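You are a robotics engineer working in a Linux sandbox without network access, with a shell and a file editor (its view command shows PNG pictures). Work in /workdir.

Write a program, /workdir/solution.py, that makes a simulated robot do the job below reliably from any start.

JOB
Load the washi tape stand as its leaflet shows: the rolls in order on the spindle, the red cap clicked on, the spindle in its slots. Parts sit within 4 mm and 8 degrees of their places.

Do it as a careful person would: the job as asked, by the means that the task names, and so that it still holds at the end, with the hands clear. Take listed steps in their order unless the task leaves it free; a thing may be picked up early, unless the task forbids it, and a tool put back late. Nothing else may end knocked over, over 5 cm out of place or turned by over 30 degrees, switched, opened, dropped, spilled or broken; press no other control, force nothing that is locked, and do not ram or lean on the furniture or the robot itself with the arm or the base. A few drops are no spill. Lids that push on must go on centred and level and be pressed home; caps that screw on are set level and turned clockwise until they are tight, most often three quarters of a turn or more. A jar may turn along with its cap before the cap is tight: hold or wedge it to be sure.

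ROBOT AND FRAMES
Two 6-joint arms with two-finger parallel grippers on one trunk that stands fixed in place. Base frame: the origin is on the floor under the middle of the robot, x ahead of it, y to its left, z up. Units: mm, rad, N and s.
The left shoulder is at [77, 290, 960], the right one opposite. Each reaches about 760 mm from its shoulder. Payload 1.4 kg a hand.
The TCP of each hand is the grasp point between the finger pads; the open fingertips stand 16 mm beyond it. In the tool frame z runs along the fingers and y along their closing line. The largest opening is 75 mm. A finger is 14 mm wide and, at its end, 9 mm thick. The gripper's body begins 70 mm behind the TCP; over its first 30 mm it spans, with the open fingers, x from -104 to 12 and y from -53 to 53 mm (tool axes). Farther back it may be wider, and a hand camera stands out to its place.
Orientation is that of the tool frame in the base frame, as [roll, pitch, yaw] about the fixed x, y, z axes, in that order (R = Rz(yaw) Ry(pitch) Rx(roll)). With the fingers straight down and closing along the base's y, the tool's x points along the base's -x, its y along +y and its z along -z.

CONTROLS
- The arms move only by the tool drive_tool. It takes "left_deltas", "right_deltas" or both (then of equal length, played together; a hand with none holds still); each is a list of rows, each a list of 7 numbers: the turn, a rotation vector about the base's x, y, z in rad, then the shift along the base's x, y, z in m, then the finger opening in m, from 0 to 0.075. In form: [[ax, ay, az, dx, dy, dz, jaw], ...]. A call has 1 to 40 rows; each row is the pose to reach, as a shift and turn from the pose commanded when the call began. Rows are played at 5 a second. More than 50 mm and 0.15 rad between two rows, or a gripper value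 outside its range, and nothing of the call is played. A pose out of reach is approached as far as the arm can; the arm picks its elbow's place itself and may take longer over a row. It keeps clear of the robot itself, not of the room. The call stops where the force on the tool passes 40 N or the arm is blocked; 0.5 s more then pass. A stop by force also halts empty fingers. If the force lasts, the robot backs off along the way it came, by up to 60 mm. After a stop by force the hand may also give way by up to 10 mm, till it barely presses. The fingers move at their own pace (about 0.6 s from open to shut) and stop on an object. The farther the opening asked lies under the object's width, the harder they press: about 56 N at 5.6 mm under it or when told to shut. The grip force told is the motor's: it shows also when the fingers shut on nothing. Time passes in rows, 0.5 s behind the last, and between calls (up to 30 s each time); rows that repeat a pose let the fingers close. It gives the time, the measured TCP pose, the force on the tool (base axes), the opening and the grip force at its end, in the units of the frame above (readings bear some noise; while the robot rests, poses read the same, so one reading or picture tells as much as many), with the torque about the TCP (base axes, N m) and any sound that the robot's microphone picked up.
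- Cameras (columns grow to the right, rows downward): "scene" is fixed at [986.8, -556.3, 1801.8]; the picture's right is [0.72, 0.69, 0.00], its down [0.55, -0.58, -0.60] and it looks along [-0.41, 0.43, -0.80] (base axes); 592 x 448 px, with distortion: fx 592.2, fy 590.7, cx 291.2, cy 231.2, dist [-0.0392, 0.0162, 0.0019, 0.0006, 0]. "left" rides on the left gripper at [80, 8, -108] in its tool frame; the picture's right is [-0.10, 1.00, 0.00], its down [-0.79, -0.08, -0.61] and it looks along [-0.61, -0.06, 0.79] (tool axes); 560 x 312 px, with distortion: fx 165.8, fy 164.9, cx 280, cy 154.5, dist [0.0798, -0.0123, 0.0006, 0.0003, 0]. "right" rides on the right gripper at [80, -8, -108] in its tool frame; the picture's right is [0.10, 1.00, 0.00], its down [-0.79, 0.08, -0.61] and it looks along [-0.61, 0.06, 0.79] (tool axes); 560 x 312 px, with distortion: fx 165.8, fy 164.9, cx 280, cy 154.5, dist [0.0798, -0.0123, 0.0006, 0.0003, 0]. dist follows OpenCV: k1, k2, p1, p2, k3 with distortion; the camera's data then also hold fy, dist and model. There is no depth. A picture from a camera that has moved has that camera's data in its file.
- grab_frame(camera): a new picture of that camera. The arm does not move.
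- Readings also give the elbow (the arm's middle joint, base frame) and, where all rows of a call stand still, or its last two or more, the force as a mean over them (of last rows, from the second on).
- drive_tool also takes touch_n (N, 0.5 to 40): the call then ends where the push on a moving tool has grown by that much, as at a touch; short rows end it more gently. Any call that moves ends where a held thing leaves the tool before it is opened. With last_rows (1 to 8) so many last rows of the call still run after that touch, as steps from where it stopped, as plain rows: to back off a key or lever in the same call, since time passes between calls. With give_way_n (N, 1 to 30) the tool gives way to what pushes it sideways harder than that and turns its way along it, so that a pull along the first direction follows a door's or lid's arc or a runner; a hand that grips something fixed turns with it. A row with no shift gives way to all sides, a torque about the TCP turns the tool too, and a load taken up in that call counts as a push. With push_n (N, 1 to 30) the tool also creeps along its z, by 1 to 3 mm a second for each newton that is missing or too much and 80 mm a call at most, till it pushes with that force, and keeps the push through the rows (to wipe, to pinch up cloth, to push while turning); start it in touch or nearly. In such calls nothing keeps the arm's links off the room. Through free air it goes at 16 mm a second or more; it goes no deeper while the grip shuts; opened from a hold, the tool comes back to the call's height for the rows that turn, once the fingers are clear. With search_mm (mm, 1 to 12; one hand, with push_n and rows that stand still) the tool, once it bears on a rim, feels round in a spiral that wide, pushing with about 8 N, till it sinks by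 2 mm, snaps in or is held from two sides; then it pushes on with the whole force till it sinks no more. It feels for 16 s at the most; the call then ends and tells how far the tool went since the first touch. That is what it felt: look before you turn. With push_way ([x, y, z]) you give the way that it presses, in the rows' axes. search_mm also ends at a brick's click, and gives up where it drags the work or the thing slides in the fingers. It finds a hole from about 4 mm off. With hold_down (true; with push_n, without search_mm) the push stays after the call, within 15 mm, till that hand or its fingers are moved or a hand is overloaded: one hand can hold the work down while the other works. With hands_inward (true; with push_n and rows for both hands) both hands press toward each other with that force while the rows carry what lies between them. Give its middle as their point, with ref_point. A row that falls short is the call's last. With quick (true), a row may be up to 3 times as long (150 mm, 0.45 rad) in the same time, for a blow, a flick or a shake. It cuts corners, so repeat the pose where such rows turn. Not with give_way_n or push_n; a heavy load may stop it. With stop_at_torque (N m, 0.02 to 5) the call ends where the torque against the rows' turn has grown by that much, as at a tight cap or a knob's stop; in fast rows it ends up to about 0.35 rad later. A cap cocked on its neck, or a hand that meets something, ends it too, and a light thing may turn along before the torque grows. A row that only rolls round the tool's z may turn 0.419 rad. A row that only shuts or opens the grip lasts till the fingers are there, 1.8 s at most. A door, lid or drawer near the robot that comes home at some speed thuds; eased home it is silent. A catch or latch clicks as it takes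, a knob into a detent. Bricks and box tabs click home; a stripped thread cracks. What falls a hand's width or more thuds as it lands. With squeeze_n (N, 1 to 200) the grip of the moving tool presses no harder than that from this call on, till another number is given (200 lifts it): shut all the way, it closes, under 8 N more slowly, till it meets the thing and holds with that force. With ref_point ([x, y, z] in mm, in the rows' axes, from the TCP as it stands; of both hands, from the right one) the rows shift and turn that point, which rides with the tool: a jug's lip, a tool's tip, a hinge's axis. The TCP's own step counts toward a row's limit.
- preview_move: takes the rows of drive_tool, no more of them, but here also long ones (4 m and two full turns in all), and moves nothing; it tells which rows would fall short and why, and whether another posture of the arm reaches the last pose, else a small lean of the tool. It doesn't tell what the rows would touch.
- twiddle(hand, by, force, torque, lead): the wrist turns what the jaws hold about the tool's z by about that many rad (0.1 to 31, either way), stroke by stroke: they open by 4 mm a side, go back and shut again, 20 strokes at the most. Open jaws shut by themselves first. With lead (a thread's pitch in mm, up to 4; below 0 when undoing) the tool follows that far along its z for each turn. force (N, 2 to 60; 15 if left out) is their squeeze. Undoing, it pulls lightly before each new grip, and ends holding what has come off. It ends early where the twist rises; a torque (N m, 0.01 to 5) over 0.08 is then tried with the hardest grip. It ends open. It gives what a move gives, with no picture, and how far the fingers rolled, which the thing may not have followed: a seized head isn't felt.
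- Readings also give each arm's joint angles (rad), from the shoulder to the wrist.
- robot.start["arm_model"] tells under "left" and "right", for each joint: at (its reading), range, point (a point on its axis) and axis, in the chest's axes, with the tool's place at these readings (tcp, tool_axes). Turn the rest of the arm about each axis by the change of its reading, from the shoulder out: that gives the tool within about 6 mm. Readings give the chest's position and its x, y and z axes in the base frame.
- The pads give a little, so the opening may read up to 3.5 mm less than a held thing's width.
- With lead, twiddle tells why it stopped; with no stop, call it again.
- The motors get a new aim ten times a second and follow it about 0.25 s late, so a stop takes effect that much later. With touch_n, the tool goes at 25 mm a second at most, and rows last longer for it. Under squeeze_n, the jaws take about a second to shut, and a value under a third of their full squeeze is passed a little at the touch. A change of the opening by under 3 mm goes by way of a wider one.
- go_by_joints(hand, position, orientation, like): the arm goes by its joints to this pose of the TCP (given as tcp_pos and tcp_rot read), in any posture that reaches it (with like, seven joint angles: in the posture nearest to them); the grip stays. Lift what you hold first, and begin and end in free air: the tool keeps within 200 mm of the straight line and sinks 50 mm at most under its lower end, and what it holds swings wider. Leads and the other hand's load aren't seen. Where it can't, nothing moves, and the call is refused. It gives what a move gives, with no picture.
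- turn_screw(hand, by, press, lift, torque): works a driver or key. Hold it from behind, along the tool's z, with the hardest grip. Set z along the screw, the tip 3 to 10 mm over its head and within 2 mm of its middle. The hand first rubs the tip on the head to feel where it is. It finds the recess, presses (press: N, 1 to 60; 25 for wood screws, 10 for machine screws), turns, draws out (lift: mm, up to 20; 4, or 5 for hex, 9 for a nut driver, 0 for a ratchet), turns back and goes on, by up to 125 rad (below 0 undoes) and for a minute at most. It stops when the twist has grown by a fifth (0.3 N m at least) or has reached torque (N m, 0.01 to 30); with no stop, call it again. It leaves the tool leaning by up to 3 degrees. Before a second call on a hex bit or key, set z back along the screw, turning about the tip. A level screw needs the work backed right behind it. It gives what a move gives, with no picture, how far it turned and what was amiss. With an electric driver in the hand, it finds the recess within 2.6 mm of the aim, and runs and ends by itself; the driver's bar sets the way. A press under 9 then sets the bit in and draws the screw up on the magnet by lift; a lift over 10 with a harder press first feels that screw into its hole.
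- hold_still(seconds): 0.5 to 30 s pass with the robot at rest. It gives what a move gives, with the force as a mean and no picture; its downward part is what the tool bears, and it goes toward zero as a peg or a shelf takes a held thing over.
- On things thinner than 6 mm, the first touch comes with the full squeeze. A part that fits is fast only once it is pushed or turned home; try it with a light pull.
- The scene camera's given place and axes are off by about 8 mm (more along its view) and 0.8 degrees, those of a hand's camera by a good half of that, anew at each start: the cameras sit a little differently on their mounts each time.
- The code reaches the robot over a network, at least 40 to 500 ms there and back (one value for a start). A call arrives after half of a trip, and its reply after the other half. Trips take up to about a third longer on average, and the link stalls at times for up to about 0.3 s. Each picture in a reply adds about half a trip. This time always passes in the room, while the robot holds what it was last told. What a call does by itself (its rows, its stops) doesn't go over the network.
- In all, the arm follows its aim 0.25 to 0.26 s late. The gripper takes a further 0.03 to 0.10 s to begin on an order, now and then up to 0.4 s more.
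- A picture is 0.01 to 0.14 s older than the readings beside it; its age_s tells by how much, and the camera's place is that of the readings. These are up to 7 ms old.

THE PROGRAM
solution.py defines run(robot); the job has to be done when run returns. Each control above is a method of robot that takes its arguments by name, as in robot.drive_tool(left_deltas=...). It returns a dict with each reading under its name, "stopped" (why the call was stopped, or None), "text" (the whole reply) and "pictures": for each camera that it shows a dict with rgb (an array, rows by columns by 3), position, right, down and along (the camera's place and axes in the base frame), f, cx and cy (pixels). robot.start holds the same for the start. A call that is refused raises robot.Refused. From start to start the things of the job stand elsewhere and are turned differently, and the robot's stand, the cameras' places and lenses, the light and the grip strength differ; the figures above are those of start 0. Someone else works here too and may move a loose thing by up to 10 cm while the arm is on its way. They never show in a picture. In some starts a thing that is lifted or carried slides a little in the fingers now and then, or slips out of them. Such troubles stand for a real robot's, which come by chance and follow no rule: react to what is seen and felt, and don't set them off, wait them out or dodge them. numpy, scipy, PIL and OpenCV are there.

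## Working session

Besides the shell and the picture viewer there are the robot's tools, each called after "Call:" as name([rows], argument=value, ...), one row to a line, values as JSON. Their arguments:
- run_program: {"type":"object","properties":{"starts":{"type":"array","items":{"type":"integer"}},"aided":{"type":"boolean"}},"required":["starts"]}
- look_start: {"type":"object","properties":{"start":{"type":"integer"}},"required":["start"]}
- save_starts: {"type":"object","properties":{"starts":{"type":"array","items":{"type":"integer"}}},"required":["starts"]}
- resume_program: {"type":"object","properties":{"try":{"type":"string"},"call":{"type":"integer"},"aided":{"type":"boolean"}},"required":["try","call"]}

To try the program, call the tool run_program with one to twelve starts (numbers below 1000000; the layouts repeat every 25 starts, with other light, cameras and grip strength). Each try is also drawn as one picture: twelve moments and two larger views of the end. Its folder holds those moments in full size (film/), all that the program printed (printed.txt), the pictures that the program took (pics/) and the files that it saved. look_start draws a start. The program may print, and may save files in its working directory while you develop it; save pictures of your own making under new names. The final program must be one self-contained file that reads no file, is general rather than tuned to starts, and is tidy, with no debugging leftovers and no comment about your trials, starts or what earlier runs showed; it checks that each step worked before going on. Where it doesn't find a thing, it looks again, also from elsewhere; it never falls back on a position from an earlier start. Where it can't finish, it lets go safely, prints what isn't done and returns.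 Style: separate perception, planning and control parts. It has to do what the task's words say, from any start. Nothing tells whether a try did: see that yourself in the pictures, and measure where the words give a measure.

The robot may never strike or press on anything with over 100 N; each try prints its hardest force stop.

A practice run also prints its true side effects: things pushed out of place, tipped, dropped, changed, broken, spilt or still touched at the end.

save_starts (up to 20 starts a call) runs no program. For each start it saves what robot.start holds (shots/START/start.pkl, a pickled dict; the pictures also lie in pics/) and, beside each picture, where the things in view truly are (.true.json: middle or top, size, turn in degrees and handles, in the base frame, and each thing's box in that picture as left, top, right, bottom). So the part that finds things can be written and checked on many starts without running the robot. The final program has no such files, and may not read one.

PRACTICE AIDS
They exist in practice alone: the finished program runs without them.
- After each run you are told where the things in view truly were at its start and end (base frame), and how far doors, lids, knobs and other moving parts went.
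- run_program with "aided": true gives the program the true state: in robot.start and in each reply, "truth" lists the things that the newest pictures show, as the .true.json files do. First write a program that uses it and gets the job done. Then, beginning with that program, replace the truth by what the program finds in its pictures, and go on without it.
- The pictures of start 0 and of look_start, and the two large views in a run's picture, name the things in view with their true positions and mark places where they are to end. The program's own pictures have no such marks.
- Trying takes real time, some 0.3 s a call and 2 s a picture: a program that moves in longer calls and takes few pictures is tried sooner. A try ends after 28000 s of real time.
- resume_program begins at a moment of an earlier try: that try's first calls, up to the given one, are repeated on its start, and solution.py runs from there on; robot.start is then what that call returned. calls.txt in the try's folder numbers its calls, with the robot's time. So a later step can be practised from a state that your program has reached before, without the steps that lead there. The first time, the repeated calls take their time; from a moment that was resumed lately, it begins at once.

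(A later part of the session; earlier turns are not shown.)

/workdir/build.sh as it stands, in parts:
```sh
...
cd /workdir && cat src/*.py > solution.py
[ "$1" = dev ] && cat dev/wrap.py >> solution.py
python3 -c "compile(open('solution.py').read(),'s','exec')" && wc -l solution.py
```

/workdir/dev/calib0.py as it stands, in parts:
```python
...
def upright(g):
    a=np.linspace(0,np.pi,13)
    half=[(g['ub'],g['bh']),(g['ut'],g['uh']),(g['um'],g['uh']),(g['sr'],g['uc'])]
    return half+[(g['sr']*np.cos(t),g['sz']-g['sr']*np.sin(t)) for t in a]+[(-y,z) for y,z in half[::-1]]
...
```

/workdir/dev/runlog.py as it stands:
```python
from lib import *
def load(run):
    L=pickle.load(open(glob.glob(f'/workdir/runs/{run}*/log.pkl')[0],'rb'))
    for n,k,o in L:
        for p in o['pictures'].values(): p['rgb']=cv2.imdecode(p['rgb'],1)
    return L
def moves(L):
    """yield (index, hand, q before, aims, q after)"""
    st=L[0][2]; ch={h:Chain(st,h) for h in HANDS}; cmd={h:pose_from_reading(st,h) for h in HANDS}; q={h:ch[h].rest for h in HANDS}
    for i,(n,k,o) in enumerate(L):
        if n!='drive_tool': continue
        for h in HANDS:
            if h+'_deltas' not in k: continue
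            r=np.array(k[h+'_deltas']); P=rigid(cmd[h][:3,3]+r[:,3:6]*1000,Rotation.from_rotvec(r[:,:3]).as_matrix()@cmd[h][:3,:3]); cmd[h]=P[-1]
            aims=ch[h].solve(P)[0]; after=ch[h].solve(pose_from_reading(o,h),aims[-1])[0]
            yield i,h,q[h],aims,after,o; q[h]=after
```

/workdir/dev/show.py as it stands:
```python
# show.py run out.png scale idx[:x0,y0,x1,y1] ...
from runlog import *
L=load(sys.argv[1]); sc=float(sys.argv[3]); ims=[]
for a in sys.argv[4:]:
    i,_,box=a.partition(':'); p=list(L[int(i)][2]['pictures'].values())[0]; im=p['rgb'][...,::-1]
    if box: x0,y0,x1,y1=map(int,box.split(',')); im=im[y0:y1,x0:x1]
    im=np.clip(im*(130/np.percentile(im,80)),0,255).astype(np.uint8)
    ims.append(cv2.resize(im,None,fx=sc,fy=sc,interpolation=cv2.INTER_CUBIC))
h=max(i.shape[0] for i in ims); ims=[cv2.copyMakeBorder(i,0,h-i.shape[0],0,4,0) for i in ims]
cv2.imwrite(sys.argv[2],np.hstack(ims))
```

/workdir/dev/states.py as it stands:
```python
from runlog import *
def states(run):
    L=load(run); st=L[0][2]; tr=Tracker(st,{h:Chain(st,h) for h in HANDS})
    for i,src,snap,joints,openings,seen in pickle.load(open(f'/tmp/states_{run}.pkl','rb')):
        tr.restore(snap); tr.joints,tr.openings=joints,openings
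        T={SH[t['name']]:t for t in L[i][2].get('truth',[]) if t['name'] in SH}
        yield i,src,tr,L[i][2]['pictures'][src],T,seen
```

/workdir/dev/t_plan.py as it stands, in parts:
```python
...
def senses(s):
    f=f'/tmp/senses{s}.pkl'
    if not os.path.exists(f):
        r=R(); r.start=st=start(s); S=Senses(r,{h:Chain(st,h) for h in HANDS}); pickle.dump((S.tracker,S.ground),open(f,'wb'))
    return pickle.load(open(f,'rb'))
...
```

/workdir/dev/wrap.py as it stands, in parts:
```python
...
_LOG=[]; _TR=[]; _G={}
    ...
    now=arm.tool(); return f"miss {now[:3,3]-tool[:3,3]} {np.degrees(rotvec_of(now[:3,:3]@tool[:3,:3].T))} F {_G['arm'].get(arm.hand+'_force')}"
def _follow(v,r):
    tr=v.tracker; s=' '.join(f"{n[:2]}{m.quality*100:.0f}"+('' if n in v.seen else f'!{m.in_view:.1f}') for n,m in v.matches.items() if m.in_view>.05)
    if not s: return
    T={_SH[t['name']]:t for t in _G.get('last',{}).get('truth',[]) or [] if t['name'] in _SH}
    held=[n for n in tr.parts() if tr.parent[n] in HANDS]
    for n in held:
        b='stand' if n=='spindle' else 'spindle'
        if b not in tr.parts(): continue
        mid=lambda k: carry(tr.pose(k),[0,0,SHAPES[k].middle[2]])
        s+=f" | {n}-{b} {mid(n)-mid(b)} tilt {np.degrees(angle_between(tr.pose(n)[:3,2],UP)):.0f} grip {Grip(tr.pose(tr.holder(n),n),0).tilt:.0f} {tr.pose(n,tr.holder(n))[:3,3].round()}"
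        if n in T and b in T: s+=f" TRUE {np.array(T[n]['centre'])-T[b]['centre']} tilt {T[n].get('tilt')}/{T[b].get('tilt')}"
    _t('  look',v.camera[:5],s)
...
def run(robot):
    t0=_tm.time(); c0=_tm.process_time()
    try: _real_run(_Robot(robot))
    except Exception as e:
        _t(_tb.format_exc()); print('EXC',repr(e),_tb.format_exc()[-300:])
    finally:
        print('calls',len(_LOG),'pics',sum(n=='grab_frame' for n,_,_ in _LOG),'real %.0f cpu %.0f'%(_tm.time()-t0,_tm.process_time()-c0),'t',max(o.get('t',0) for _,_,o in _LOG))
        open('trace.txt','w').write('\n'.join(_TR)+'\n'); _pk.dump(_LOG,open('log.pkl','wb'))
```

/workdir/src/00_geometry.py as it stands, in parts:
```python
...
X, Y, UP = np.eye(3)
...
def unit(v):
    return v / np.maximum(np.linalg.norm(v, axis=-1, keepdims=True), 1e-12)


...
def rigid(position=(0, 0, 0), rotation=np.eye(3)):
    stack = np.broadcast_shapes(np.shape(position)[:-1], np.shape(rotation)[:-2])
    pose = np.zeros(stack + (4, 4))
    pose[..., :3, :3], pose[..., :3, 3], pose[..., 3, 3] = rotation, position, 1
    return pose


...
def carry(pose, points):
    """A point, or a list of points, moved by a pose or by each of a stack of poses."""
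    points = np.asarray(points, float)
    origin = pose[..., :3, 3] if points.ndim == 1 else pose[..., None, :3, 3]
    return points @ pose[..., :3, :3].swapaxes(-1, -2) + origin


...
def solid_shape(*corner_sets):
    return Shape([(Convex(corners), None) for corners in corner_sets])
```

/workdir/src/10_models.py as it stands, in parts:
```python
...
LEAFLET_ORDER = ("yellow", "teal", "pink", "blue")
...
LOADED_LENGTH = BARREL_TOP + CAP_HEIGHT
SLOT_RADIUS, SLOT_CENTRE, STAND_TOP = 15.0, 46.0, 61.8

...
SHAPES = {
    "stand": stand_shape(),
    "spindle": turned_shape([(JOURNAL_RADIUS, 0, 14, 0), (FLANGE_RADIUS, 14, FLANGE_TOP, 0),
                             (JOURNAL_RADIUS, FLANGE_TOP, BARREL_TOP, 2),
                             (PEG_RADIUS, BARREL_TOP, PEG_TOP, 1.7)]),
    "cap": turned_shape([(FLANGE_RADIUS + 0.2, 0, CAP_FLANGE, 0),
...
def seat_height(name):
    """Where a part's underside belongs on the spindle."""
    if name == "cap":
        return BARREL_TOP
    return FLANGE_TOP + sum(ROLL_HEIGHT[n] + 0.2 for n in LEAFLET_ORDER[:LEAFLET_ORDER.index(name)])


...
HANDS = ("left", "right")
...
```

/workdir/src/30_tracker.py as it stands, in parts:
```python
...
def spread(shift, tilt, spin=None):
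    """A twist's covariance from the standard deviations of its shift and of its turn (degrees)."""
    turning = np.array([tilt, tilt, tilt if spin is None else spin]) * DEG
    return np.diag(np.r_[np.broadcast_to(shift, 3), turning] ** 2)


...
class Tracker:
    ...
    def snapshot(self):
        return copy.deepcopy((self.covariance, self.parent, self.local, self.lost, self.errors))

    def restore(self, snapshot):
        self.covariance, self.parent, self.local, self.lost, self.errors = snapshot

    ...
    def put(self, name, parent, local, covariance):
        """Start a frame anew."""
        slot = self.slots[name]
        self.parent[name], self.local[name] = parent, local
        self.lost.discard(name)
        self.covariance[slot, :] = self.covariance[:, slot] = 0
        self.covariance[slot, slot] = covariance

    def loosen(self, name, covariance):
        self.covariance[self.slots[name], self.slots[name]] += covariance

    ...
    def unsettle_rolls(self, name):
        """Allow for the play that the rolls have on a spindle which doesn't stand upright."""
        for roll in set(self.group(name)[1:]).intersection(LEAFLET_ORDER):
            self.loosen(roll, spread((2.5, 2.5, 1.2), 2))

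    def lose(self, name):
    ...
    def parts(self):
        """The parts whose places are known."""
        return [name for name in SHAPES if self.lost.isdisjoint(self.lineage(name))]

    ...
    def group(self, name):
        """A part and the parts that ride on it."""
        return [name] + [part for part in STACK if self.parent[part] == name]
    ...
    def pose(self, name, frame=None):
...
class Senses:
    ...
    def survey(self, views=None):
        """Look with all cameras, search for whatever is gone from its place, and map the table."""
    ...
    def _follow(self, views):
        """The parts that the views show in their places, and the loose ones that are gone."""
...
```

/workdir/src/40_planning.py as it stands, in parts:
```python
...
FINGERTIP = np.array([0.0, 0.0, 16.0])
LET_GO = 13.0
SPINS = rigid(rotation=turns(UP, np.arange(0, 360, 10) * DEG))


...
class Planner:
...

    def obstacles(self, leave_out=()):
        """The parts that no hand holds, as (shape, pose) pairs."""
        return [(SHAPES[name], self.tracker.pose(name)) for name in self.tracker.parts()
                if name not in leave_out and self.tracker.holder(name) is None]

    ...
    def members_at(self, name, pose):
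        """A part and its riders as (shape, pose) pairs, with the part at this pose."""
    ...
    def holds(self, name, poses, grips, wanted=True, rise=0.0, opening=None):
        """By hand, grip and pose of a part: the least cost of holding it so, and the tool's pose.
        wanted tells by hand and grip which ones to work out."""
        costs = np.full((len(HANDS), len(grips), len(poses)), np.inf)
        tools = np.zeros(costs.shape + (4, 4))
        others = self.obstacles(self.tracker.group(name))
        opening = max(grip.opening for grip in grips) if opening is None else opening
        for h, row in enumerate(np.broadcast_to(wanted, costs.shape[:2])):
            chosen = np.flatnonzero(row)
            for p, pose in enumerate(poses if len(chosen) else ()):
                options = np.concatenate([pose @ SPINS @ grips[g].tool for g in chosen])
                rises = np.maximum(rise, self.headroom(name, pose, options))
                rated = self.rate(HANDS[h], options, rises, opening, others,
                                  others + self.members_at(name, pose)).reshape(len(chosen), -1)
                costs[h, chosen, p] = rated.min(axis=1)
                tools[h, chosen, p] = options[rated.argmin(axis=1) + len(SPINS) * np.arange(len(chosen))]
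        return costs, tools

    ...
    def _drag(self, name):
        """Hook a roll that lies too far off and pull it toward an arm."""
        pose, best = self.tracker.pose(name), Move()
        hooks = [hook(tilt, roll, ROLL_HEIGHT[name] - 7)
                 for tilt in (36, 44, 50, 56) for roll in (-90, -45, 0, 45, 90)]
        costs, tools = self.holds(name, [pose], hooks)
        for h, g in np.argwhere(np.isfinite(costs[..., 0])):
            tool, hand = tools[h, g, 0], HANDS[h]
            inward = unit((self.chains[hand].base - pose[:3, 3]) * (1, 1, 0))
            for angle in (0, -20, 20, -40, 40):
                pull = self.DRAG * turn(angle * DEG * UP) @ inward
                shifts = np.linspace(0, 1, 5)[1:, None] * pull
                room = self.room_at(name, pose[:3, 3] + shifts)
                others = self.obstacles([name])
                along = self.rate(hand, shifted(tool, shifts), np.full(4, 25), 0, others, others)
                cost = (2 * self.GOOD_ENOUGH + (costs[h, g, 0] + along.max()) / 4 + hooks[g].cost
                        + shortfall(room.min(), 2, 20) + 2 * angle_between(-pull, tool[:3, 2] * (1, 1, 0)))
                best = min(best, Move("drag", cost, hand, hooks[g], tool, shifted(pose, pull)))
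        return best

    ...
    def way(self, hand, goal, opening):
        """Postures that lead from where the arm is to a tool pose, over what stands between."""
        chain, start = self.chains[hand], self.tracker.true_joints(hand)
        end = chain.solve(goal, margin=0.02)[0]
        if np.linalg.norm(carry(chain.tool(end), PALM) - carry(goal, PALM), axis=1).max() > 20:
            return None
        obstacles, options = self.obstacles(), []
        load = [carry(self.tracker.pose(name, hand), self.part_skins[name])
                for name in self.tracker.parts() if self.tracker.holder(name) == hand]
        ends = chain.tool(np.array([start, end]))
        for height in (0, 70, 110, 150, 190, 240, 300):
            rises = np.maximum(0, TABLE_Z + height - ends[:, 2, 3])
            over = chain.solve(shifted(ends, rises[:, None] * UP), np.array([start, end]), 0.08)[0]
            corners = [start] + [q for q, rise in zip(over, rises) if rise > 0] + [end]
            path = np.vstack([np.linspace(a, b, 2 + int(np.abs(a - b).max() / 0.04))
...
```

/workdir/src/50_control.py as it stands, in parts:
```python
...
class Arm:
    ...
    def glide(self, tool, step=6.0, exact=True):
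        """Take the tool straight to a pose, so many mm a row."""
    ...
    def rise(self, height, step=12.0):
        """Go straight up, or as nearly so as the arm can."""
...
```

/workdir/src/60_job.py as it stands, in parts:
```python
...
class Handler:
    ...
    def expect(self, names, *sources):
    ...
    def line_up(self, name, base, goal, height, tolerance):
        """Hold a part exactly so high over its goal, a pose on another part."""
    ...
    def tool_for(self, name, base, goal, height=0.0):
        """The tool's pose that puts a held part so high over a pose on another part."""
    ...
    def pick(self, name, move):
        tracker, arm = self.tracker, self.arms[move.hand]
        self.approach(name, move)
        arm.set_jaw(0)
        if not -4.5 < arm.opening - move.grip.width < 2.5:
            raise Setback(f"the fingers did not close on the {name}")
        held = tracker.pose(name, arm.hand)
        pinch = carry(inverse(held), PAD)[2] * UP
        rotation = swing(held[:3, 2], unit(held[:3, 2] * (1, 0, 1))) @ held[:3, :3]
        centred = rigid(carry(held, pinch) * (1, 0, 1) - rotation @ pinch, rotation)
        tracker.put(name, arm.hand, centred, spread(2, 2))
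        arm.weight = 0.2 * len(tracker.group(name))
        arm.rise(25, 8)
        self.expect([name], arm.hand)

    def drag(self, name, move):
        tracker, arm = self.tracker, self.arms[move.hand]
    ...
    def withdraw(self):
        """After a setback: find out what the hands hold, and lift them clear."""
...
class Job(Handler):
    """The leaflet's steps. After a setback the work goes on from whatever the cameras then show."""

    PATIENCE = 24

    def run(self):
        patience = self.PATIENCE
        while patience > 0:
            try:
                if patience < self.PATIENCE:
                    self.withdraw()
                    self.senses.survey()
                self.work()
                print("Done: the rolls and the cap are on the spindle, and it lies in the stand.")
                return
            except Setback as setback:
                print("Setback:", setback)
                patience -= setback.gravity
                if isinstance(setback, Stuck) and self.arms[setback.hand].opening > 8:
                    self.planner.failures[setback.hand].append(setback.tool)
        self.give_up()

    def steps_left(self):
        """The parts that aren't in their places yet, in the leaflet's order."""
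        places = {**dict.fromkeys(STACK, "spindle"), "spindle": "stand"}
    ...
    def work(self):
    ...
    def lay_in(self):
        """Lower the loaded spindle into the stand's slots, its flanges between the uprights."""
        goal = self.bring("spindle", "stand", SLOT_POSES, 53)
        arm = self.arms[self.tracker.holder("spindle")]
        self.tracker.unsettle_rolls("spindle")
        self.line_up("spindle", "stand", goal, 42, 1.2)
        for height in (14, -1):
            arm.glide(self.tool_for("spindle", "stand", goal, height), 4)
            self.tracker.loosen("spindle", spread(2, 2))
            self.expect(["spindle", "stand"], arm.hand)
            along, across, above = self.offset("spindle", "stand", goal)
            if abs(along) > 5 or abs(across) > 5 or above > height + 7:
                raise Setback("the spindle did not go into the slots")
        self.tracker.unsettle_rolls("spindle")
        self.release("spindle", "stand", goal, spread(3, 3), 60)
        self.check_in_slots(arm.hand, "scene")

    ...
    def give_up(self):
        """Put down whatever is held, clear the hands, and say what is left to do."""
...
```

View /workdir/dev/a.png

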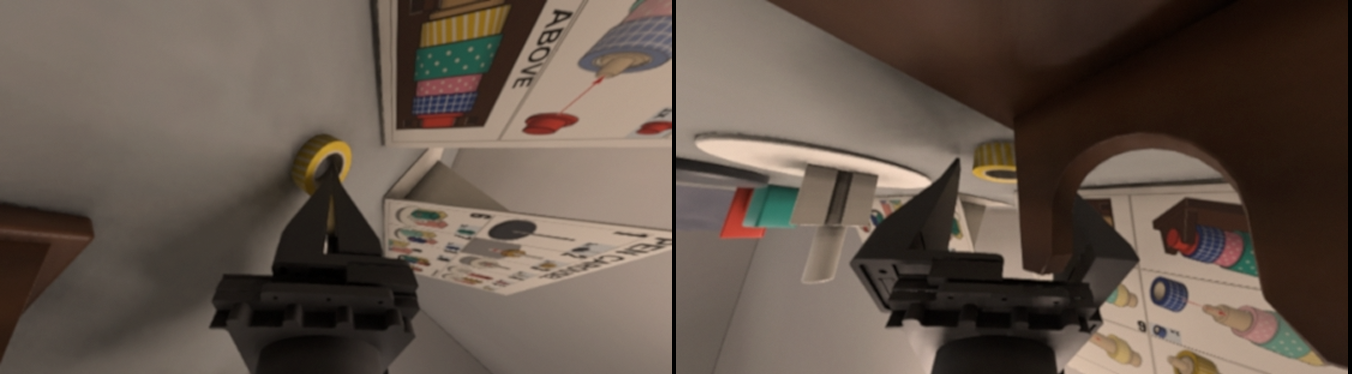

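```bash
cd /workdir && python3 - <<'EOF'
def sub(p,*pairs):
    s=open(p).read()
    for a,b in pairs:
        assert s.count(a)==1,(p,a,s.count(a)); s=s.replace(a,b)
    open(p,'w').write(s)
open('dev/edit.py','w').write('''def sub(p,*pairs):
    p='/workdir/'+p; s=open(p).read()
    for a,b in pairs:
        assert s.count(a)==1,(p,a,s.count(a)); s=s.replace(a,b)
    open(p,'w').write(s)
''')
sub('src/10_models.py',("SLOT_RADIUS, SLOT_CENTRE, STAND_TOP","END_PLAY = 2.6\nSLOT_RADIUS, SLOT_CENTRE, STAND_TOP"))
sub('src/30_tracker.py',('''        """Allow for the play that the rolls have on a spindle which doesn't stand upright."""
        for roll in set(self.group(name)[1:]).intersection(LEAFLET_ORDER):
            self.loosen(roll, spread((2.5, 2.5, 1.2), 2))
''','''        """Allow for the play that the rolls have on a spindle which is lifted or lies."""
        for roll in set(self.group(name)[1:]).intersection(LEAFLET_ORDER):
            self.put(roll, name, rigid((seat_height(roll) + END_PLAY / 2) * UP), spread((1.5, 1.5, 3), 2))
'''))
sub('src/40_planning.py',('''    def obstacles(self, leave_out=()):
        """The parts that no hand holds, as (shape, pose) pairs."""
        return [(SHAPES[name],''','''    def obstacles(self, leave_out=(), shapes=SHAPES):
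        """The parts that no hand holds, as (shape, pose) pairs."""
        return [(shapes[name],'''),
("LET_GO = 13.0\n","LET_GO = 13.0\nBULKS = {**SHAPES, \"stand\": solid_shape(SHAPES[\"stand\"].corners)}\n"),
('''        others = self.obstacles(self.tracker.group(name))
        opening =''','''        others, bulks = (self.obstacles(self.tracker.group(name), shapes) for shapes in (SHAPES, BULKS))
        opening ='''),
("others + self.members_at(name, pose))","bulks + self.members_at(name, pose))"),
("others = self.obstacles([name])\n","others = self.obstacles([name], BULKS)\n"),
("obstacles, options = self.obstacles(), []","obstacles, options = self.obstacles(shapes=BULKS), []"))
sub('src/60_job.py',('''        arm.rise(25, 8)
        self.expect([name], arm.hand)
''','''        arm.rise(25, 8)
        tracker.unsettle_rolls(name)
        self.expect([name], arm.hand)
'''),
('''    PATIENCE = 24

    def run(self):
        patience = self.PATIENCE
        while patience > 0:
            try:
                if patience < self.PATIENCE:
                    self.withdraw()
                    self.senses.survey()
                self.work()
''','''    PATIENCE = 24

    def __init__(self, robot):
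        super().__init__(robot)
        self.end_shifts = itertools.cycle((0, 1.8, -1.8))

    def run(self):
        patience, trouble = self.PATIENCE, None
        while patience > 0:
            try:
                if trouble:
                    self.recover(trouble)
                self.work()
'''),
('''                patience -= setback.gravity
                if isinstance(setback, Stuck) and self.arms[setback.hand].opening > 8:
                    self.planner.failures[setback.hand].append(setback.tool)
        self.give_up()
''','''                patience, trouble = patience - setback.gravity, setback
        self.give_up()

    def recover(self, trouble):
        self.withdraw()
        if isinstance(trouble, Stuck) and not self.senses.fallen:
            self.planner.failures[trouble.hand].append(trouble.tool)
        self.senses.survey()
'''),
('''        """Lower the loaded spindle into the stand's slots, its flanges between the uprights."""
''','''        """Lower the loaded spindle into the stand's slots, its flanges between the uprights.
        Each further try aims a little toward one end or the other."""
'''),
('''        self.line_up("spindle", "stand", goal, 42, 1.2)
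        for height in (14, -1):
            arm.glide(self.tool_for("spindle", "stand", goal, height), 4)
''','''        aim = goal @ rigid(next(self.end_shifts) * UP)
        self.line_up("spindle", "stand", aim, 42, 1.2)
        for height in (14, -1):
            arm.glide(self.tool_for("spindle", "stand", aim, height), 4)
'''))
sub('dev/wrap.py',("def _follow(v,r):\n    tr=v.tracker;","_ST=[]\ndef _follow(v,r):\n    _ST.append((max(j for j in range(len(_LOG)) if v.source in _LOG[j][2]['pictures']),v.source,v.tracker.snapshot(),dict(v.tracker.joints),dict(v.tracker.openings),set(v.seen)))\n    tr=v.tracker;"),
("_pk.dump(_LOG,open('log.pkl','wb'))","_pk.dump(_LOG,open('log.pkl','wb')); _pk.dump([(a,b,(c[0].astype('f4'),*c[1:]),*d) for a,b,c,*d in _ST],open('states.pkl','wb'))"))
sub('dev/states.py',("open(f'/tmp/states_{run}.pkl','rb')","open((glob.glob(f'/workdir/runs/{run}*/states.pkl')+[f'/tmp/states_{run}.pkl'])[0],'rb')"),("tr.restore(snap);","tr.restore((snap[0].astype(float),*snap[1:]));"))
EOF
cd dev && (python3 t_plan.py 4 6 9 14 > a.txt 2>&1 & python3 t_plan.py 11 15 20 23 > b.txt 2>&1; wait); cat a.txt b.txt | sort -n; cd ..; ./build.sh dev
```

```text
4  ye 5.9l41/SET DOWN/r20 te 0.0r20 pi 1.0r20 bl 0.1r12 ca 2.0l12/SET DOWN/r12 | 1.1r46 56s
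6  ye 1.7l35 te 0.0r20 pi 0.9l20 bl 0.1l12 ca 0.0l12 | 1.7l35 15s
9  ye 10.0/DRAG/l41 te 0.0r20 pi 0.5l20 bl 0.1r12 ca 0.0l12 | 0.7r46 18s
11  ye 2.5l46 te 0.1r20 pi 0.5r20 bl 0.6l35 ca 0.0r20 | 0.7r40 12s
14  ye 0.4l28 te 2.9l28 pi 0.7l28 bl 0.8l41 ca 0.8l28 | 2.7l40 11s
15  ye 1.9l41 te 2.4l50 pi 0.7l28 bl 2.2r50 ca 0.9l28 | 1.1r62 11s
20  ye 8.8r20 te  FAIL pi 0.5l12 bl 0.1l12 ca 0.0l20 | 0.5r46 22s
23  ye 1.1l41 te 0.5r35 pi 1.2l41 bl 0.5r35 ca 2.7r35 | 0.5r62 16s
2170 solution.py
```

Call:
run_program(starts=[1,2,4,5,6,8,10,11,14,20], aided=true)

```text
start 1: the program ran to its end; ended at 390 s after 161 calls; force stops 0; side effects: none; picture: runs/019_start1/film.png
truly, at the start (base frame, mm): tape stand middle [477.0, -5.0, 761.0], turned 13.0 degrees; tape spindle middle [453.0, 179.0, 783.0], turned 52.0 degrees; yellow washi tape roll middle [531.0, 105.0, 737.0], turned -133.0 degrees; teal washi tape roll middle [553.0, -135.0, 742.0], turned 77.0 degrees; pink washi tape roll middle [622.0, 12.0, 737.0], turned 117.0 degrees; blue washi tape roll middle [391.0, 120.0, 740.0], turned -97.0 degrees; spindle cap middle [417.0, 252.0, 739.0], turned -104.0 degrees; tape stand leaflet middle [750.0, 290.0, 863.0], turned -30.0 degrees
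truly, at the end (base frame, mm): tape stand middle [477.0, -5.0, 761.0], turned 13.0 degrees; tape spindle middle [481.0, -5.0, 776.0], turned -77.0 degrees; yellow washi tape roll middle [508.0, 2.0, 775.0], turned 103.0 degrees; teal washi tape roll middle [489.0, -2.0, 775.0], turned 103.0 degrees; pink washi tape roll middle [469.0, -7.0, 775.0], turned 103.0 degrees; blue washi tape roll middle [451.0, -12.0, 775.0], turned -77.0 degrees; spindle cap middle [432.0, -16.0, 776.0], turned 103.0 degrees
Done: the rolls and the cap are on the spindle, and it lies in the stand.
calls 162 pics 62 real 691 cpu 100 t 389.4

start 2: the program ran to its end; ended at 402 s after 208 calls; force stops 0; side effects: none; picture: runs/019_start2/film.png
truly, at the start (base frame, mm): tape stand middle [363.0, 210.0, 761.0], turned -175.0 degrees; tape spindle middle [559.0, 162.0, 783.0], turned 142.0 degrees; yellow washi tape roll middle [348.0, -184.0, 737.0], turned 150.0 degrees; teal washi tape roll middle [358.0, -55.0, 742.0], turned 25.0 degrees; pink washi tape roll middle [357.0, 48.0, 737.0], turned -42.0 degrees; blue washi tape roll middle [476.0, 48.0, 740.0], turned -165.0 degrees; spindle cap middle [417.0, 124.0, 739.0], turned 156.0 degrees; carousel knob middle [355.0, -245.0, 743.0], turned -90.0 degrees; bearing ring middle [350.0, -325.0, 734.0], turned -90.0 degrees; carousel turntable middle [515.0, -265.0, 786.0], turned -70.0 degrees
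truly, at the end (base frame, mm): tape stand middle [363.0, 210.0, 761.0], turned -175.0 degrees; tape spindle middle [361.0, 209.0, 776.0], turned 109.0 degrees; yellow washi tape roll middle [334.0, 207.0, 775.0], turned -85.0 degrees; teal washi tape roll middle [355.0, 209.0, 775.0], turned 95.0 degrees; pink washi tape roll middle [375.0, 210.0, 775.0], turned 95.0 degrees; blue washi tape roll middle [393.0, 212.0, 775.0], turned -85.0 degrees; spindle cap middle [412.0, 214.0, 776.0], turned -85.0 degrees; bearing ring middle [350.0, -325.0, 734.0], turned -90.0 degrees; carousel knob middle [355.0, -245.0, 743.0], turned -90.0 degrees; carousel foot middle [430.0, -460.0, 805.0], turned -90.0 degrees; carousel turntable middle [515.0, -265.0, 786.0], turned -70.0 degrees; yellow pen cup middle [370.0, -582.0, 774.0], turned -98.0 degrees
Setback: the yellow roll did not go over the spindle
Setback: the cap did not go over the peg
Done: the rolls and the cap are on the spindle, and it lies in the stand.
calls 209 pics 81 real 734 cpu 97 t 401.3

start 4: the program ran to its end; ended at 467 s after 220 calls; force stops 0; side effects: none; picture: runs/019_start4/film.png
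truly, at the start (base frame, mm): tape stand middle [457.0, 90.0, 761.0], turned -15.0 degrees; tape spindle middle [527.0, -164.0, 783.0], turned -155.0 degrees; yellow washi tape roll middle [600.0, 108.0, 737.0], turned 124.0 degrees; teal washi tape roll middle [384.0, -92.0, 742.0], turned 145.0 degrees; pink washi tape roll middle [573.0, -101.0, 737.0], turned 167.0 degrees; blue washi tape roll middle [329.0, 51.0, 740.0], turned 40.0 degrees; spindle cap middle [407.0, 215.0, 739.0], turned 123.0 degrees; tape stand leaflet middle [717.0, 225.0, 863.0], turned -42.0 degrees; carousel knob middle [636.0, -276.0, 743.0], turned -45.0 degrees; bearing ring middle [689.0, -336.0, 734.0], turned -45.0 degrees
truly, at the end (base frame, mm): tape stand middle [457.0, 90.0, 761.0], turned -15.0 degrees; tape spindle middle [461.0, 89.0, 776.0], turned 76.0 degrees; yellow washi tape roll middle [488.0, 82.0, 775.0], turned -104.0 degrees; teal washi tape roll middle [468.0, 87.0, 775.0], turned -105.0 degrees; pink washi tape roll middle [448.0, 92.0, 775.0], turned 76.0 degrees; blue washi tape roll middle [431.0, 96.0, 775.0], turned -104.0 degrees; spindle cap middle [412.0, 101.0, 776.0], turned -104.0 degrees
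Setback: the fingers did not close on the cap
Setback: the cap did not go over the peg
Done: the rolls and the cap are on the spindle, and it lies in the stand.
calls 221 pics 84 real 849 cpu 134 t 466.6

start 5: the program ran to its end; ended at 342 s after 157 calls; force stops 0; side effects: none; picture: runs/019_start5/film.png
truly, at the start (base frame, mm): tape stand middle [464.0, 260.0, 761.0], turned 147.0 degrees; tape spindle middle [495.0, -61.0, 783.0], turned -127.0 degrees; yellow washi tape roll middle [475.0, 43.0, 737.0], turned 77.0 degrees; teal washi tape roll middle [564.0, 11.0, 742.0], turned -162.0 degrees; pink washi tape roll middle [675.0, 63.0, 737.0], turned 100.0 degrees; blue washi tape roll middle [565.0, 143.0, 740.0], turned -109.0 degrees; spindle cap middle [393.0, 17.0, 739.0], turned -104.0 degrees
truly, at the end (base frame, mm): tape stand middle [464.0, 260.0, 761.0], turned 147.0 degrees; tape spindle middle [468.0, 257.0, 776.0], turned 57.0 degrees; yellow washi tape roll middle [491.0, 241.0, 775.0], turned -123.0 degrees; teal washi tape roll middle [474.0, 253.0, 775.0], turned -123.0 degrees; pink washi tape roll middle [456.0, 265.0, 775.0], turned -123.0 degrees; blue washi tape roll middle [441.0, 274.0, 775.0], turned 56.0 degrees; spindle cap middle [425.0, 285.0, 776.0], turned 57.0 degrees
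Done: the rolls and the cap are on the spindle, and it lies in the stand.
calls 158 pics 60 real 599 cpu 88 t 341.5

start 6: the program ran to its end; ended at 448 s after 208 calls; force stops 0; side effects: none; picture: runs/019_start6/film.png
truly, at the start (base frame, mm): tape stand middle [474.0, 72.0, 761.0], turned -179.0 degrees; tape spindle middle [372.0, 4.0, 783.0], turned -87.0 degrees; yellow washi tape roll middle [632.0, 75.0, 737.0], turned -52.0 degrees; teal washi tape roll middle [519.0, -102.0, 742.0], turned 122.0 degrees; pink washi tape roll middle [577.0, 134.0, 737.0], turned 49.0 degrees; blue washi tape roll middle [511.0, 206.0, 740.0], turned 139.0 degrees; spindle cap middle [316.0, 218.0, 739.0], turned -36.0 degrees; tape stand leaflet middle [703.0, 310.0, 863.0], turned -51.0 degrees; carousel knob middle [601.0, -170.0, 743.0], turned -45.0 degrees
truly, at the end (base frame, mm): tape stand middle [478.0, 70.0, 761.0], turned -176.0 degrees; tape spindle middle [480.0, 70.0, 776.0], turned -87.0 degrees; yellow washi tape roll middle [508.0, 72.0, 775.0], turned 93.0 degrees; teal washi tape roll middle [488.0, 70.0, 775.0], turned 93.0 degrees; pink washi tape roll middle [468.0, 69.0, 775.0], turned 93.0 degrees; blue washi tape roll middle [449.0, 68.0, 775.0], turned 94.0 degrees; spindle cap middle [430.0, 67.0, 776.0], turned -87.0 degrees
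Setback: the spindle did not go into the slots
Setback: the spindle did not go into the slots
Setback: the spindle did not go into the slots
Done: the rolls and the cap are on the spindle, and it lies in the stand.
calls 209 pics 89 real 909 cpu 119 t 447.2

start 8: the program ran to its end; ended at 353 s after 151 calls; force stops 0; side effects: none; picture: runs/019_start8/film.png
truly, at the start (base frame, mm): tape stand middle [513.0, 42.0, 761.0], turned -126.0 degrees; tape spindle middle [340.0, 42.0, 783.0], turned -16.0 degrees; yellow washi tape roll middle [606.0, -2.0, 737.0], turned 164.0 degrees; teal washi tape roll middle [448.0, -109.0, 742.0], turned 150.0 degrees; pink washi tape roll middle [524.0, -149.0, 737.0], turned -144.0 degrees; blue washi tape roll middle [433.0, 126.0, 740.0], turned -179.0 degrees; spindle cap middle [542.0, 181.0, 739.0], turned 26.0 degrees
truly, at the end (base frame, mm): tape stand middle [513.0, 42.0, 761.0], turned -126.0 degrees; tape spindle middle [515.0, 45.0, 776.0], turned 144.0 degrees; yellow washi tape roll middle [531.0, 68.0, 775.0], turned -36.0 degrees; teal washi tape roll middle [519.0, 51.0, 775.0], turned -35.0 degrees; pink washi tape roll middle [507.0, 34.0, 775.0], turned -35.0 degrees; blue washi tape roll middle [497.0, 20.0, 775.0], turned -36.0 degrees; spindle cap middle [486.0, 4.0, 776.0], turned 144.0 degrees
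Done: the rolls and the cap are on the spindle, and it lies in the stand.
calls 152 pics 61 real 641 cpu 94 t 352.9

start 10: the program ran to its end; ended at 470 s after 181 calls; force stops 0; side effects: none; picture: runs/019_start10/film.png
truly, at the start (base frame, mm): tape stand middle [545.0, 152.0, 761.0], turned -43.0 degrees; tape spindle middle [433.0, 55.0, 783.0], turned -180.0 degrees; yellow washi tape roll middle [636.0, 50.0, 737.0], turned -90.0 degrees; teal washi tape roll middle [524.0, 17.0, 742.0], turned -148.0 degrees; pink washi tape roll middle [538.0, -89.0, 737.0], turned -13.0 degrees; blue washi tape roll middle [377.0, 167.0, 740.0], turned -29.0 degrees; spindle cap middle [514.0, 270.0, 739.0], turned -131.0 degrees; tape stand leaflet middle [702.0, 321.0, 863.0], turned -38.0 degrees; carousel knob middle [636.0, -205.0, 743.0], turned -45.0 degrees
truly, at the end (base frame, mm): tape stand middle [545.0, 152.0, 761.0], turned -43.0 degrees; tape spindle middle [548.0, 149.0, 776.0], turned -133.0 degrees; yellow washi tape roll middle [569.0, 130.0, 775.0], turned 47.0 degrees; teal washi tape roll middle [554.0, 144.0, 775.0], turned 47.0 degrees; pink washi tape roll middle [539.0, 158.0, 775.0], turned 47.0 degrees; blue washi tape roll middle [526.0, 170.0, 775.0], turned 47.0 degrees; spindle cap middle [511.0, 184.0, 776.0], turned 47.0 degrees
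Setback: the left arm did not get there: stopped in row 10 (left hand): the held thing left the tool; the commanded pose is now the measured one
Setback: the blue moved
Done: the rolls and the cap are on the spindle, and it lies in the stand.
calls 182 pics 73 real 755 cpu 114 t 468.8

start 11: the program ran to its end; ended at 386 s after 164 calls; force stops 0; side effects: none; picture: runs/019_start11/film.png
truly, at the start (base frame, mm): tape stand middle [497.0, 20.0, 761.0], turned -127.0 degrees; tape spindle middle [507.0, -108.0, 783.0], turned 135.0 degrees; yellow washi tape roll middle [677.0, 48.0, 737.0], turned 64.0 degrees; teal washi tape roll middle [570.0, -166.0, 742.0], turned -15.0 degrees; pink washi tape roll middle [328.0, 116.0, 737.0], turned 41.0 degrees; blue washi tape roll middle [532.0, 160.0, 740.0], turned -39.0 degrees; spindle cap middle [389.0, 54.0, 739.0], turned -84.0 degrees; tape stand leaflet middle [711.0, 261.0, 863.0], turned -39.0 degrees
truly, at the end (base frame, mm): tape stand middle [497.0, 20.0, 761.0], turned -127.0 degrees; tape spindle middle [499.0, 22.0, 776.0], turned -37.0 degrees; yellow washi tape roll middle [515.0, 44.0, 775.0], turned 143.0 degrees; teal washi tape roll middle [503.0, 27.0, 775.0], turned 143.0 degrees; pink washi tape roll middle [490.0, 11.0, 775.0], turned 143.0 degrees; blue washi tape roll middle [479.0, -3.0, 775.0], turned 143.0 degrees; spindle cap middle [468.0, -18.0, 776.0], turned -37.0 degrees
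Done: the rolls and the cap are on the spindle, and it lies in the stand.
calls 165 pics 62 real 669 cpu 93 t 385.5

start 14: the program ran to its end; ended at 408 s after 214 calls; force stops 0; side effects: none; picture: runs/019_start14/film.png
truly, at the start (base frame, mm): tape stand middle [505.0, 150.0, 761.0], turned 22.0 degrees; tape spindle middle [622.0, 316.0, 783.0], turned 165.0 degrees; yellow washi tape roll middle [406.0, -131.0, 737.0], turned -48.0 degrees; teal washi tape roll middle [380.0, 244.0, 742.0], turned -125.0 degrees; pink washi tape roll middle [467.0, 37.0, 737.0], turned 175.0 degrees; blue washi tape roll middle [602.0, -24.0, 740.0], turned -28.0 degrees; spindle cap middle [387.0, 170.0, 739.0], turned -171.0 degrees; yellow pen cup middle [420.0, -532.0, 774.0], turned -98.0 degrees; carousel foot middle [480.0, -410.0, 805.0], turned -90.0 degrees; bearing ring middle [400.0, -275.0, 734.0], turned -90.0 degrees; blue pen cup middle [427.0, -635.0, 762.0], turned 5.0 degrees; carousel knob middle [405.0, -195.0, 743.0], turned -90.0 degrees; teal pen cup middle [589.0, -538.0, 768.0], turned 82.0 degrees; red pen cup middle [579.0, -632.0, 780.0], turned -80.0 degrees; carousel turntable middle [565.0, -215.0, 786.0], turned -70.0 degrees
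truly, at the end (base frame, mm): tape stand middle [505.0, 150.0, 761.0], turned 22.0 degrees; tape spindle middle [508.0, 151.0, 776.0], turned 113.0 degrees; yellow washi tape roll middle [533.0, 162.0, 775.0], turned -67.0 degrees; teal washi tape roll middle [515.0, 154.0, 775.0], turned 113.0 degrees; pink washi tape roll middle [497.0, 146.0, 775.0], turned 113.0 degrees; blue washi tape roll middle [479.0, 139.0, 775.0], turned -67.0 degrees; spindle cap middle [461.0, 131.0, 776.0], turned 113.0 degrees; bearing ring middle [400.0, -275.0, 734.0], turned -90.0 degrees; carousel knob middle [405.0, -195.0, 743.0], turned -90.0 degrees; yellow pen cup middle [420.0, -532.0, 774.0], turned -98.0 degrees; carousel foot middle [480.0, -410.0, 805.0], turned -90.0 degrees; carousel turntable middle [565.0, -215.0, 786.0], turned -70.0 degrees
Setback: the cap moved
Setback: the cap did not go over the peg
Setback: the spindle did not go into the slots
Done: the rolls and the cap are on the spindle, and it lies in the stand.
calls 215 pics 86 real 741 cpu 98 t 407.5

start 20: the program ran to its end; ended at 106 s after 38 calls; force stops 0; side effects: none; picture: runs/019_start20/film.png
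truly, at the start (base frame, mm): tape stand middle [568.0, -116.0, 761.0], turned 48.0 degrees; tape spindle middle [334.0, -30.0, 783.0], turned -159.0 degrees; yellow washi tape roll middle [514.0, -235.0, 737.0], turned 118.0 degrees; teal washi tape roll middle [693.0, -52.0, 742.0], turned 111.0 degrees; pink washi tape roll middle [447.0, -19.0, 737.0], turned -86.0 degrees; blue washi tape roll middle [390.0, -93.0, 740.0], turned -9.0 degrees; spindle cap middle [547.0, 94.0, 739.0], turned 128.0 degrees
truly, at the end (base frame, mm): tape stand middle [568.0, -116.0, 761.0], turned 48.0 degrees; tape spindle middle [334.0, -30.0, 783.0], turned -159.0 degrees; yellow washi tape roll middle [335.0, -30.0, 755.0], turned 157.0 degrees; teal washi tape roll middle [693.0, -52.0, 742.0], turned 111.0 degrees; pink washi tape roll middle [447.0, -19.0, 737.0], turned -86.0 degrees; blue washi tape roll middle [390.0, -93.0, 740.0], turned -9.0 degrees; spindle cap middle [547.0, 94.0, 739.0], turned 128.0 degrees
Setback: no way found to take the teal to its place
Setback: no way found to take the teal to its place
Setback: no way found to take the teal to its place
Not done: the teal onto the spindle, the pink onto the spindle, the blue onto the spindle, the cap onto the spindle, the spindle into the stand
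calls 39 pics 16 real 203 cpu 37 t 105.5
```

```bash
cd /workdir && cp -r src src_bak2
for s in 2 4 14; do echo == $s; grep -B6 -E "SETBACK" runs/019_start$s/trace.txt | cut -c1-190 | grep -v "^--"; done
```

```text
== 2
[15]   look left  sp95 ye94 bl99 | yellow-spindle [-0.2  1.2 96.5] tilt 1 grip 28 [ 6.  0. 21.] TRUE [-1.  1. 97.] tilt 1/0
[15]   look scene st43 sp95 ca85 ye97 pi98 bl96 | yellow-spindle [-0.2  1.3 96.5] tilt 1 grip 28 [ 6.  0. 21.] TRUE [-1.  1. 97.] tilt 1/0
[18]   settle miss [-0.1 -0.  -2.6] [ 0.1  0.5 -0.1] F [2.2, -0.8, 0.1]
[19]   look left  sp93 ye92 bl95 | yellow-spindle [-0.7  0.5 63.1] tilt 1 grip 28 [ 6. -0. 21.] TRUE [-1.  0. 64.] tilt 0/0
[20]   glide miss [13.  -2.  12.5] [-0.6 -2.7  0.2] F [3.8, -0.7, 3.9]
[21]   look left  sp66 ye93 bl97 | yellow-spindle [12.9 -2.  50.4] tilt 3 grip 28 [ 6. -0. 21.] TRUE [ 8. -1. 50.] tilt 3/6
[21] SETBACK the yellow roll did not go over the spindle
[147]   settle miss [-1.8 -2.   0.4] [ 0.2 -0.1 -0.2] F [-1.5, 1.0, 0.0]
[148]   look left  sp31!0.1 ca96 ye59 te85 pi69 bl93 | cap-spindle [-1.8 -1.5 66.7] tilt 1 grip 20 [ 3. -0. 27.] TRUE [-4. -1. 70.] tilt 2/0
[151]   settle miss [ 1.4  0.7 -0.4] [-0.   0.3  0.2] F [1.0, 0.1, -0.2]
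[152]   look left  sp40 ca96 ye52 te85 pi70 bl92 | cap-spindle [ 0.7 -0.1 66.1] tilt 0 grip 20 [ 3. -0. 27.] TRUE [-2.  0. 69.] tilt 2/0
[153]   glide miss [ 5.6 -1.3  6.6] [-0.4 -1.6  0. ] F [-1.3, 0.1, 0.9]
[154]   look left  sp0!0.1 ca96 ye45 te95 pi20!0.4 bl24!0.8 | cap-spindle [ 5.  -1.2 57.6] tilt 2 grip 20 [ 3. -0. 27.] TRUE [-1.  0. 62.] tilt 3/5
[154] SETBACK the cap did not go over the peg
== 4
[126]   settle miss [-1.2 -0.3  0.6] [-0.1 -0.1 -0. ] F [-1.5, 0.0, 0.0]
[127]   look right st86 ca86
[128]   glide miss [-1.8 -2.9 -5.2] [-0.9  0.6 -0.1] F [-1.5, -1.4, 0.1]
[129]   look right st71 ca91
[130]   glide miss [-1.9 -2.1 -4.9] [-0.7  0.6  0.1] F [-0.5, 0.0, -0.4]
[131]   jaw 0 37.3
[131] SETBACK the fingers did not close on the cap
[156]   settle miss [ 0.2 -0.1  0. ] [-0.1 -0.   0.3] F [-0.2, -0.3, 0.0]
[157]   look right st90 sp16!0.2 ca95 ye71 te73 pi41 bl66 | cap-spindle [ 1.  -1.1 66.2] tilt 0 grip 36 [11. -0. 26.] TRUE [-1. -3. 68.] tilt 1/0
[160]   settle miss [-0.3 -0.3 -0. ] [ 0.2 -0.1  0. ] F [-1.2, 0.0, -0.3]
[161]   look right st92 sp7!0.2 ca96 ye77 te86 pi80 bl91 | cap-spindle [ 0.1 -0.6 66.5] tilt 0 grip 36 [11. -0. 27.] TRUE [-3. -2. 68.] tilt 1/0
[162]   glide miss [2.  1.1 2.4] [ 0.  -0.1 -0. ] F [0.9, 0.8, -0.2]
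[163]   look right st91 sp8!0.1 ca97 ye76 te86 pi83 bl89 | cap-spindle [ 2.6  0.4 55.2] tilt 1 grip 36 [11. -0. 27.] TRUE [ 0.  0. 56.] tilt 1/0
[163] SETBACK the cap did not go over the peg
== 14
[102] PLAN cap pick 0.8 left 28 [386. 168. 730.] 
[103]   travel left 3 [383. 169. 793.] miss [ 0.8 -0.6 -1. ] [0.5 0.5 0.4] F [0.9, -1.0, -0.9]
[104]   look left  st77 sp60 ca72 ye64 te76 pi81 bl78
[106]   settle miss [ 0.9 -0.6 -0.4] [0.2 0.3 0.1] F [1.6, -0.3, -0.8]
[107]   look left  st76 sp64 ca0!1.0 ye81 te85 pi86 bl75
[107]   find cap  True [426. 223. 730.]
[107] SETBACK the cap moved
[135]   settle miss [ 1.  -0.5 -1.8] [ 0.  -0.   0.2] F [-0.5, -0.1, -0.8]
[136]   look left  st79 sp13!0.2 ca90 ye72 te76 pi73 bl86 | cap-spindle [ 1.  -0.4 64.5] tilt 1 grip 28 [ 6. -0. 25.] TRUE [-1. -1. 66.] tilt 1/0
[138]   settle miss [-0.4  0.5 -0.1] [-0.1 -0.   0.1] F [1.3, -0.5, 0.6]
[139]   look left  st77 sp39 ca88 ye71 te72 pi73 bl79 | cap-spindle [-0.4  1.  66.1] tilt 0 grip 29 [ 6. -1. 25.] TRUE [-3.  1. 68.] tilt 1/0
[140]   glide miss [ 2.4 -0.1  2.5] [-0.1 -0.7 -0. ] F [1.1, -1.2, 1.4]
[141]   look left  st80 sp0!0.1 ca94 ye67 te78 pi68 bl86 | cap-spindle [ 2.5  1.  55.7] tilt 1 grip 28 [ 6. -0. 26.] TRUE [ 0.  1. 57.] tilt 2/1
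[141] SETBACK the cap did not go over the peg
[187]   settle miss [ 0.3 -3.1  2. ] [-0.2  0.1 -0. ] F [-0.4, 0.0, -0.1]
[188]   look left  st67 ca91 bl38 | spindle-stand [ 2.9 -0.1 58.3] tilt 90 grip 44 [-54.   1.  67.] TRUE [ 5. -1. 57.] tilt 88/0
[189]   glide miss [2.4 0.9 6.2] [ 0.5 -0.7  0.5] F [-1.5, 0.1, 1.4]
[190]   look left  st64 ca90 te0!0.1 bl28!0.5 | spindle-stand [ 5.8  2.8 34.9] tilt 93 grip 46 [-56.   1.  66.] TRUE [ 7.  2. 37.] tilt 95/0
[191]   glide miss [ 3.7  3.  10.2] [ 1.3 -1.4  0.6] F [-4.2, 0.9, 2.4]
[192]   look left  st72 ca92 te0!0.1 bl7!0.4 | spindle-stand [ 6.5  3.1 23.4] tilt 93 grip 47 [-55.  -0.  66.] TRUE [ 6.  2. 32.] tilt 103/0
[192] SETBACK the spindle did not go into the slots
```

```bash
cd /workdir/dev && cat > t_err.py <<'EOF'
from states import *
for run in sys.argv[1:]:
  R={}
  for i,src,tr,pic,T,seen in states(run):
    mid=lambda k: carry(tr.pose(k),SHAPES[k].middle)
    for n in SHAPES:
        h=tr.parent[n]; b='stand' if n=='spindle' else 'spindle'
        if h not in HANDS or src!=h or n not in T or b not in T or b not in tr.parts(): continue
        d=mid(n)-mid(b)
        if np.hypot(*d[:2])>12 or d[2]<45: continue
        e=d-np.array(T[n]['centre'])+T[b]['centre']
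        ax=unit((tr.pose(n)[:3,2] if n=='spindle' else mid(n)-tr.pose(h+' camera')[:3,3])*(1,1,0))
        k=n[:2]
        if n=='spindle':
            c=tr.pose(h+' camera','spindle')[:3,3]; k+=f"(cam{c[2]:.0f})"; k=next((q for q in R if q[:2]=='sp'),k)
        R.setdefault(k,[]).append((e@ax,e@np.cross(UP,ax),e[2]))
  print(run[4:],' '.join(f"{k}{np.mean(v,0).round(1).tolist()}".replace(' ','') for k,v in R.items()))
EOF
python3 t_err.py 018_start7 018_start9 $(cd ../runs; ls -d 019_start{1,2,4,5,6,8,10,11,14} | sed 's/$/\//'); grep -B4 -E "SETBACK" ../runs/019_start6/trace.txt | cut -c1-170 | grep -v "^--"
```

```text
start7 ye[-0.0,0.2,-0.2] te[-0.8,-0.1,-0.0] pi[0.1,0.2,-0.2] bl[0.9,-0.1,-1.0] ca[0.4,0.4,0.0] sp(cam191)[2.6,-1.7,-0.7]
start9 ye[1.1,-0.2,-0.7] te[1.3,0.2,-0.9] pi[-0.8,0.5,-0.2] bl[0.6,0.5,-1.0] ca[-0.5,-0.1,0.3] sp(cam196)[2.8,0.5,1.1]
[144]   glide miss [-0.3  0.4 -0.1] [-0.  -0.   0.2] F [0.4, -0.6, -1.7]
[145]   look left  st58 ca83 bl18!0.4 | spindle-stand [ 3.1  1.1 28.1] tilt 90 grip 35 [-45.  -2.  79.] TRUE [ 4.  1. 26.] tilt 89/0
[146]   glide miss [0.  0.6 6.8] [ 0.3 -0.2 -0.2] F [-2.8, 2.2, 3.1]
[147]   look left  st56 ca87 bl0!0.2 | spindle-stand [ 2.6  0.5 20.4] tilt 90 grip 35 [-45.  -2.  78.] TRUE [ 4.  1. 18.] tilt 88/0
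[147] SETBACK the spindle did not go into the slots
[158]   glide miss [ 0.1 -0.  -0.2] [-0.1 -0.   0.1] F [-0.1, -0.2, -1.9]
[159]   look left  st54 ca83 bl16!0.4 | spindle-stand [ 1.7  0.3 28.1] tilt 90 grip 34 [-43.  -2.  80.] TRUE [ 4.  0. 26.] tilt 89/0
[160]   glide miss [1.7 0.2 9.2] [ 1.1 -0.7 -0.4] F [-2.7, 2.2, 4.0]
[161]   look left  st56 ca76 bl0!0.3 | spindle-stand [ 3.5  0.1 22.9] tilt 91 grip 34 [-43.  -2.  80.] TRUE [ 4.  1. 21.] tilt 90/0
[161] SETBACK the spindle did not go into the slots
[181]   retry left ['cap']
[181]   look left  st15!0.9 ca59 bl11!0.4 | spindle-stand [11.7 -4.  24.1] tilt 93 grip 35 [-45.  -3.  81.] TRUE [ 4.  0. 30.] tilt 103/1
[181]   find stand  False [491.  77. 730.]
[182]   look scene st52 sp11!0.2 ye18!0.9 te31!1.0 pi8!1.0 bl13!0.3 | spindle-stand [11.7 -4.  24.1] tilt 93 grip 35 [-45.  -3.  81.] TRUE [ 4.  0. 31.] tilt 103/0
[182] SETBACK the spindle did not go into the slotsTraceback (most recent call last):
  File "/workdir/dev/t_err.py", line 4, in <module>
    for i,src,tr,pic,T,seen in states(run):
                               ~~~~~~^^^^^
  File "/workdir/dev/states.py", line 3, in states
    L=load(run); st=L[0][2]; tr=Tracker(st,{h:Chain(st,h) for h in HANDS})
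  File "/workdir/dev/runlog.py", line 3, in load
    L=pickle.load(open(glob.glob(f'/workdir/runs/{run}*/log.pkl')[0],'rb'))
                       ~~~~~~~~~~~~~~~~~~~~~~~~~~~~~~~~~~~~~~~~~~^^^
IndexError: list index out of range
```

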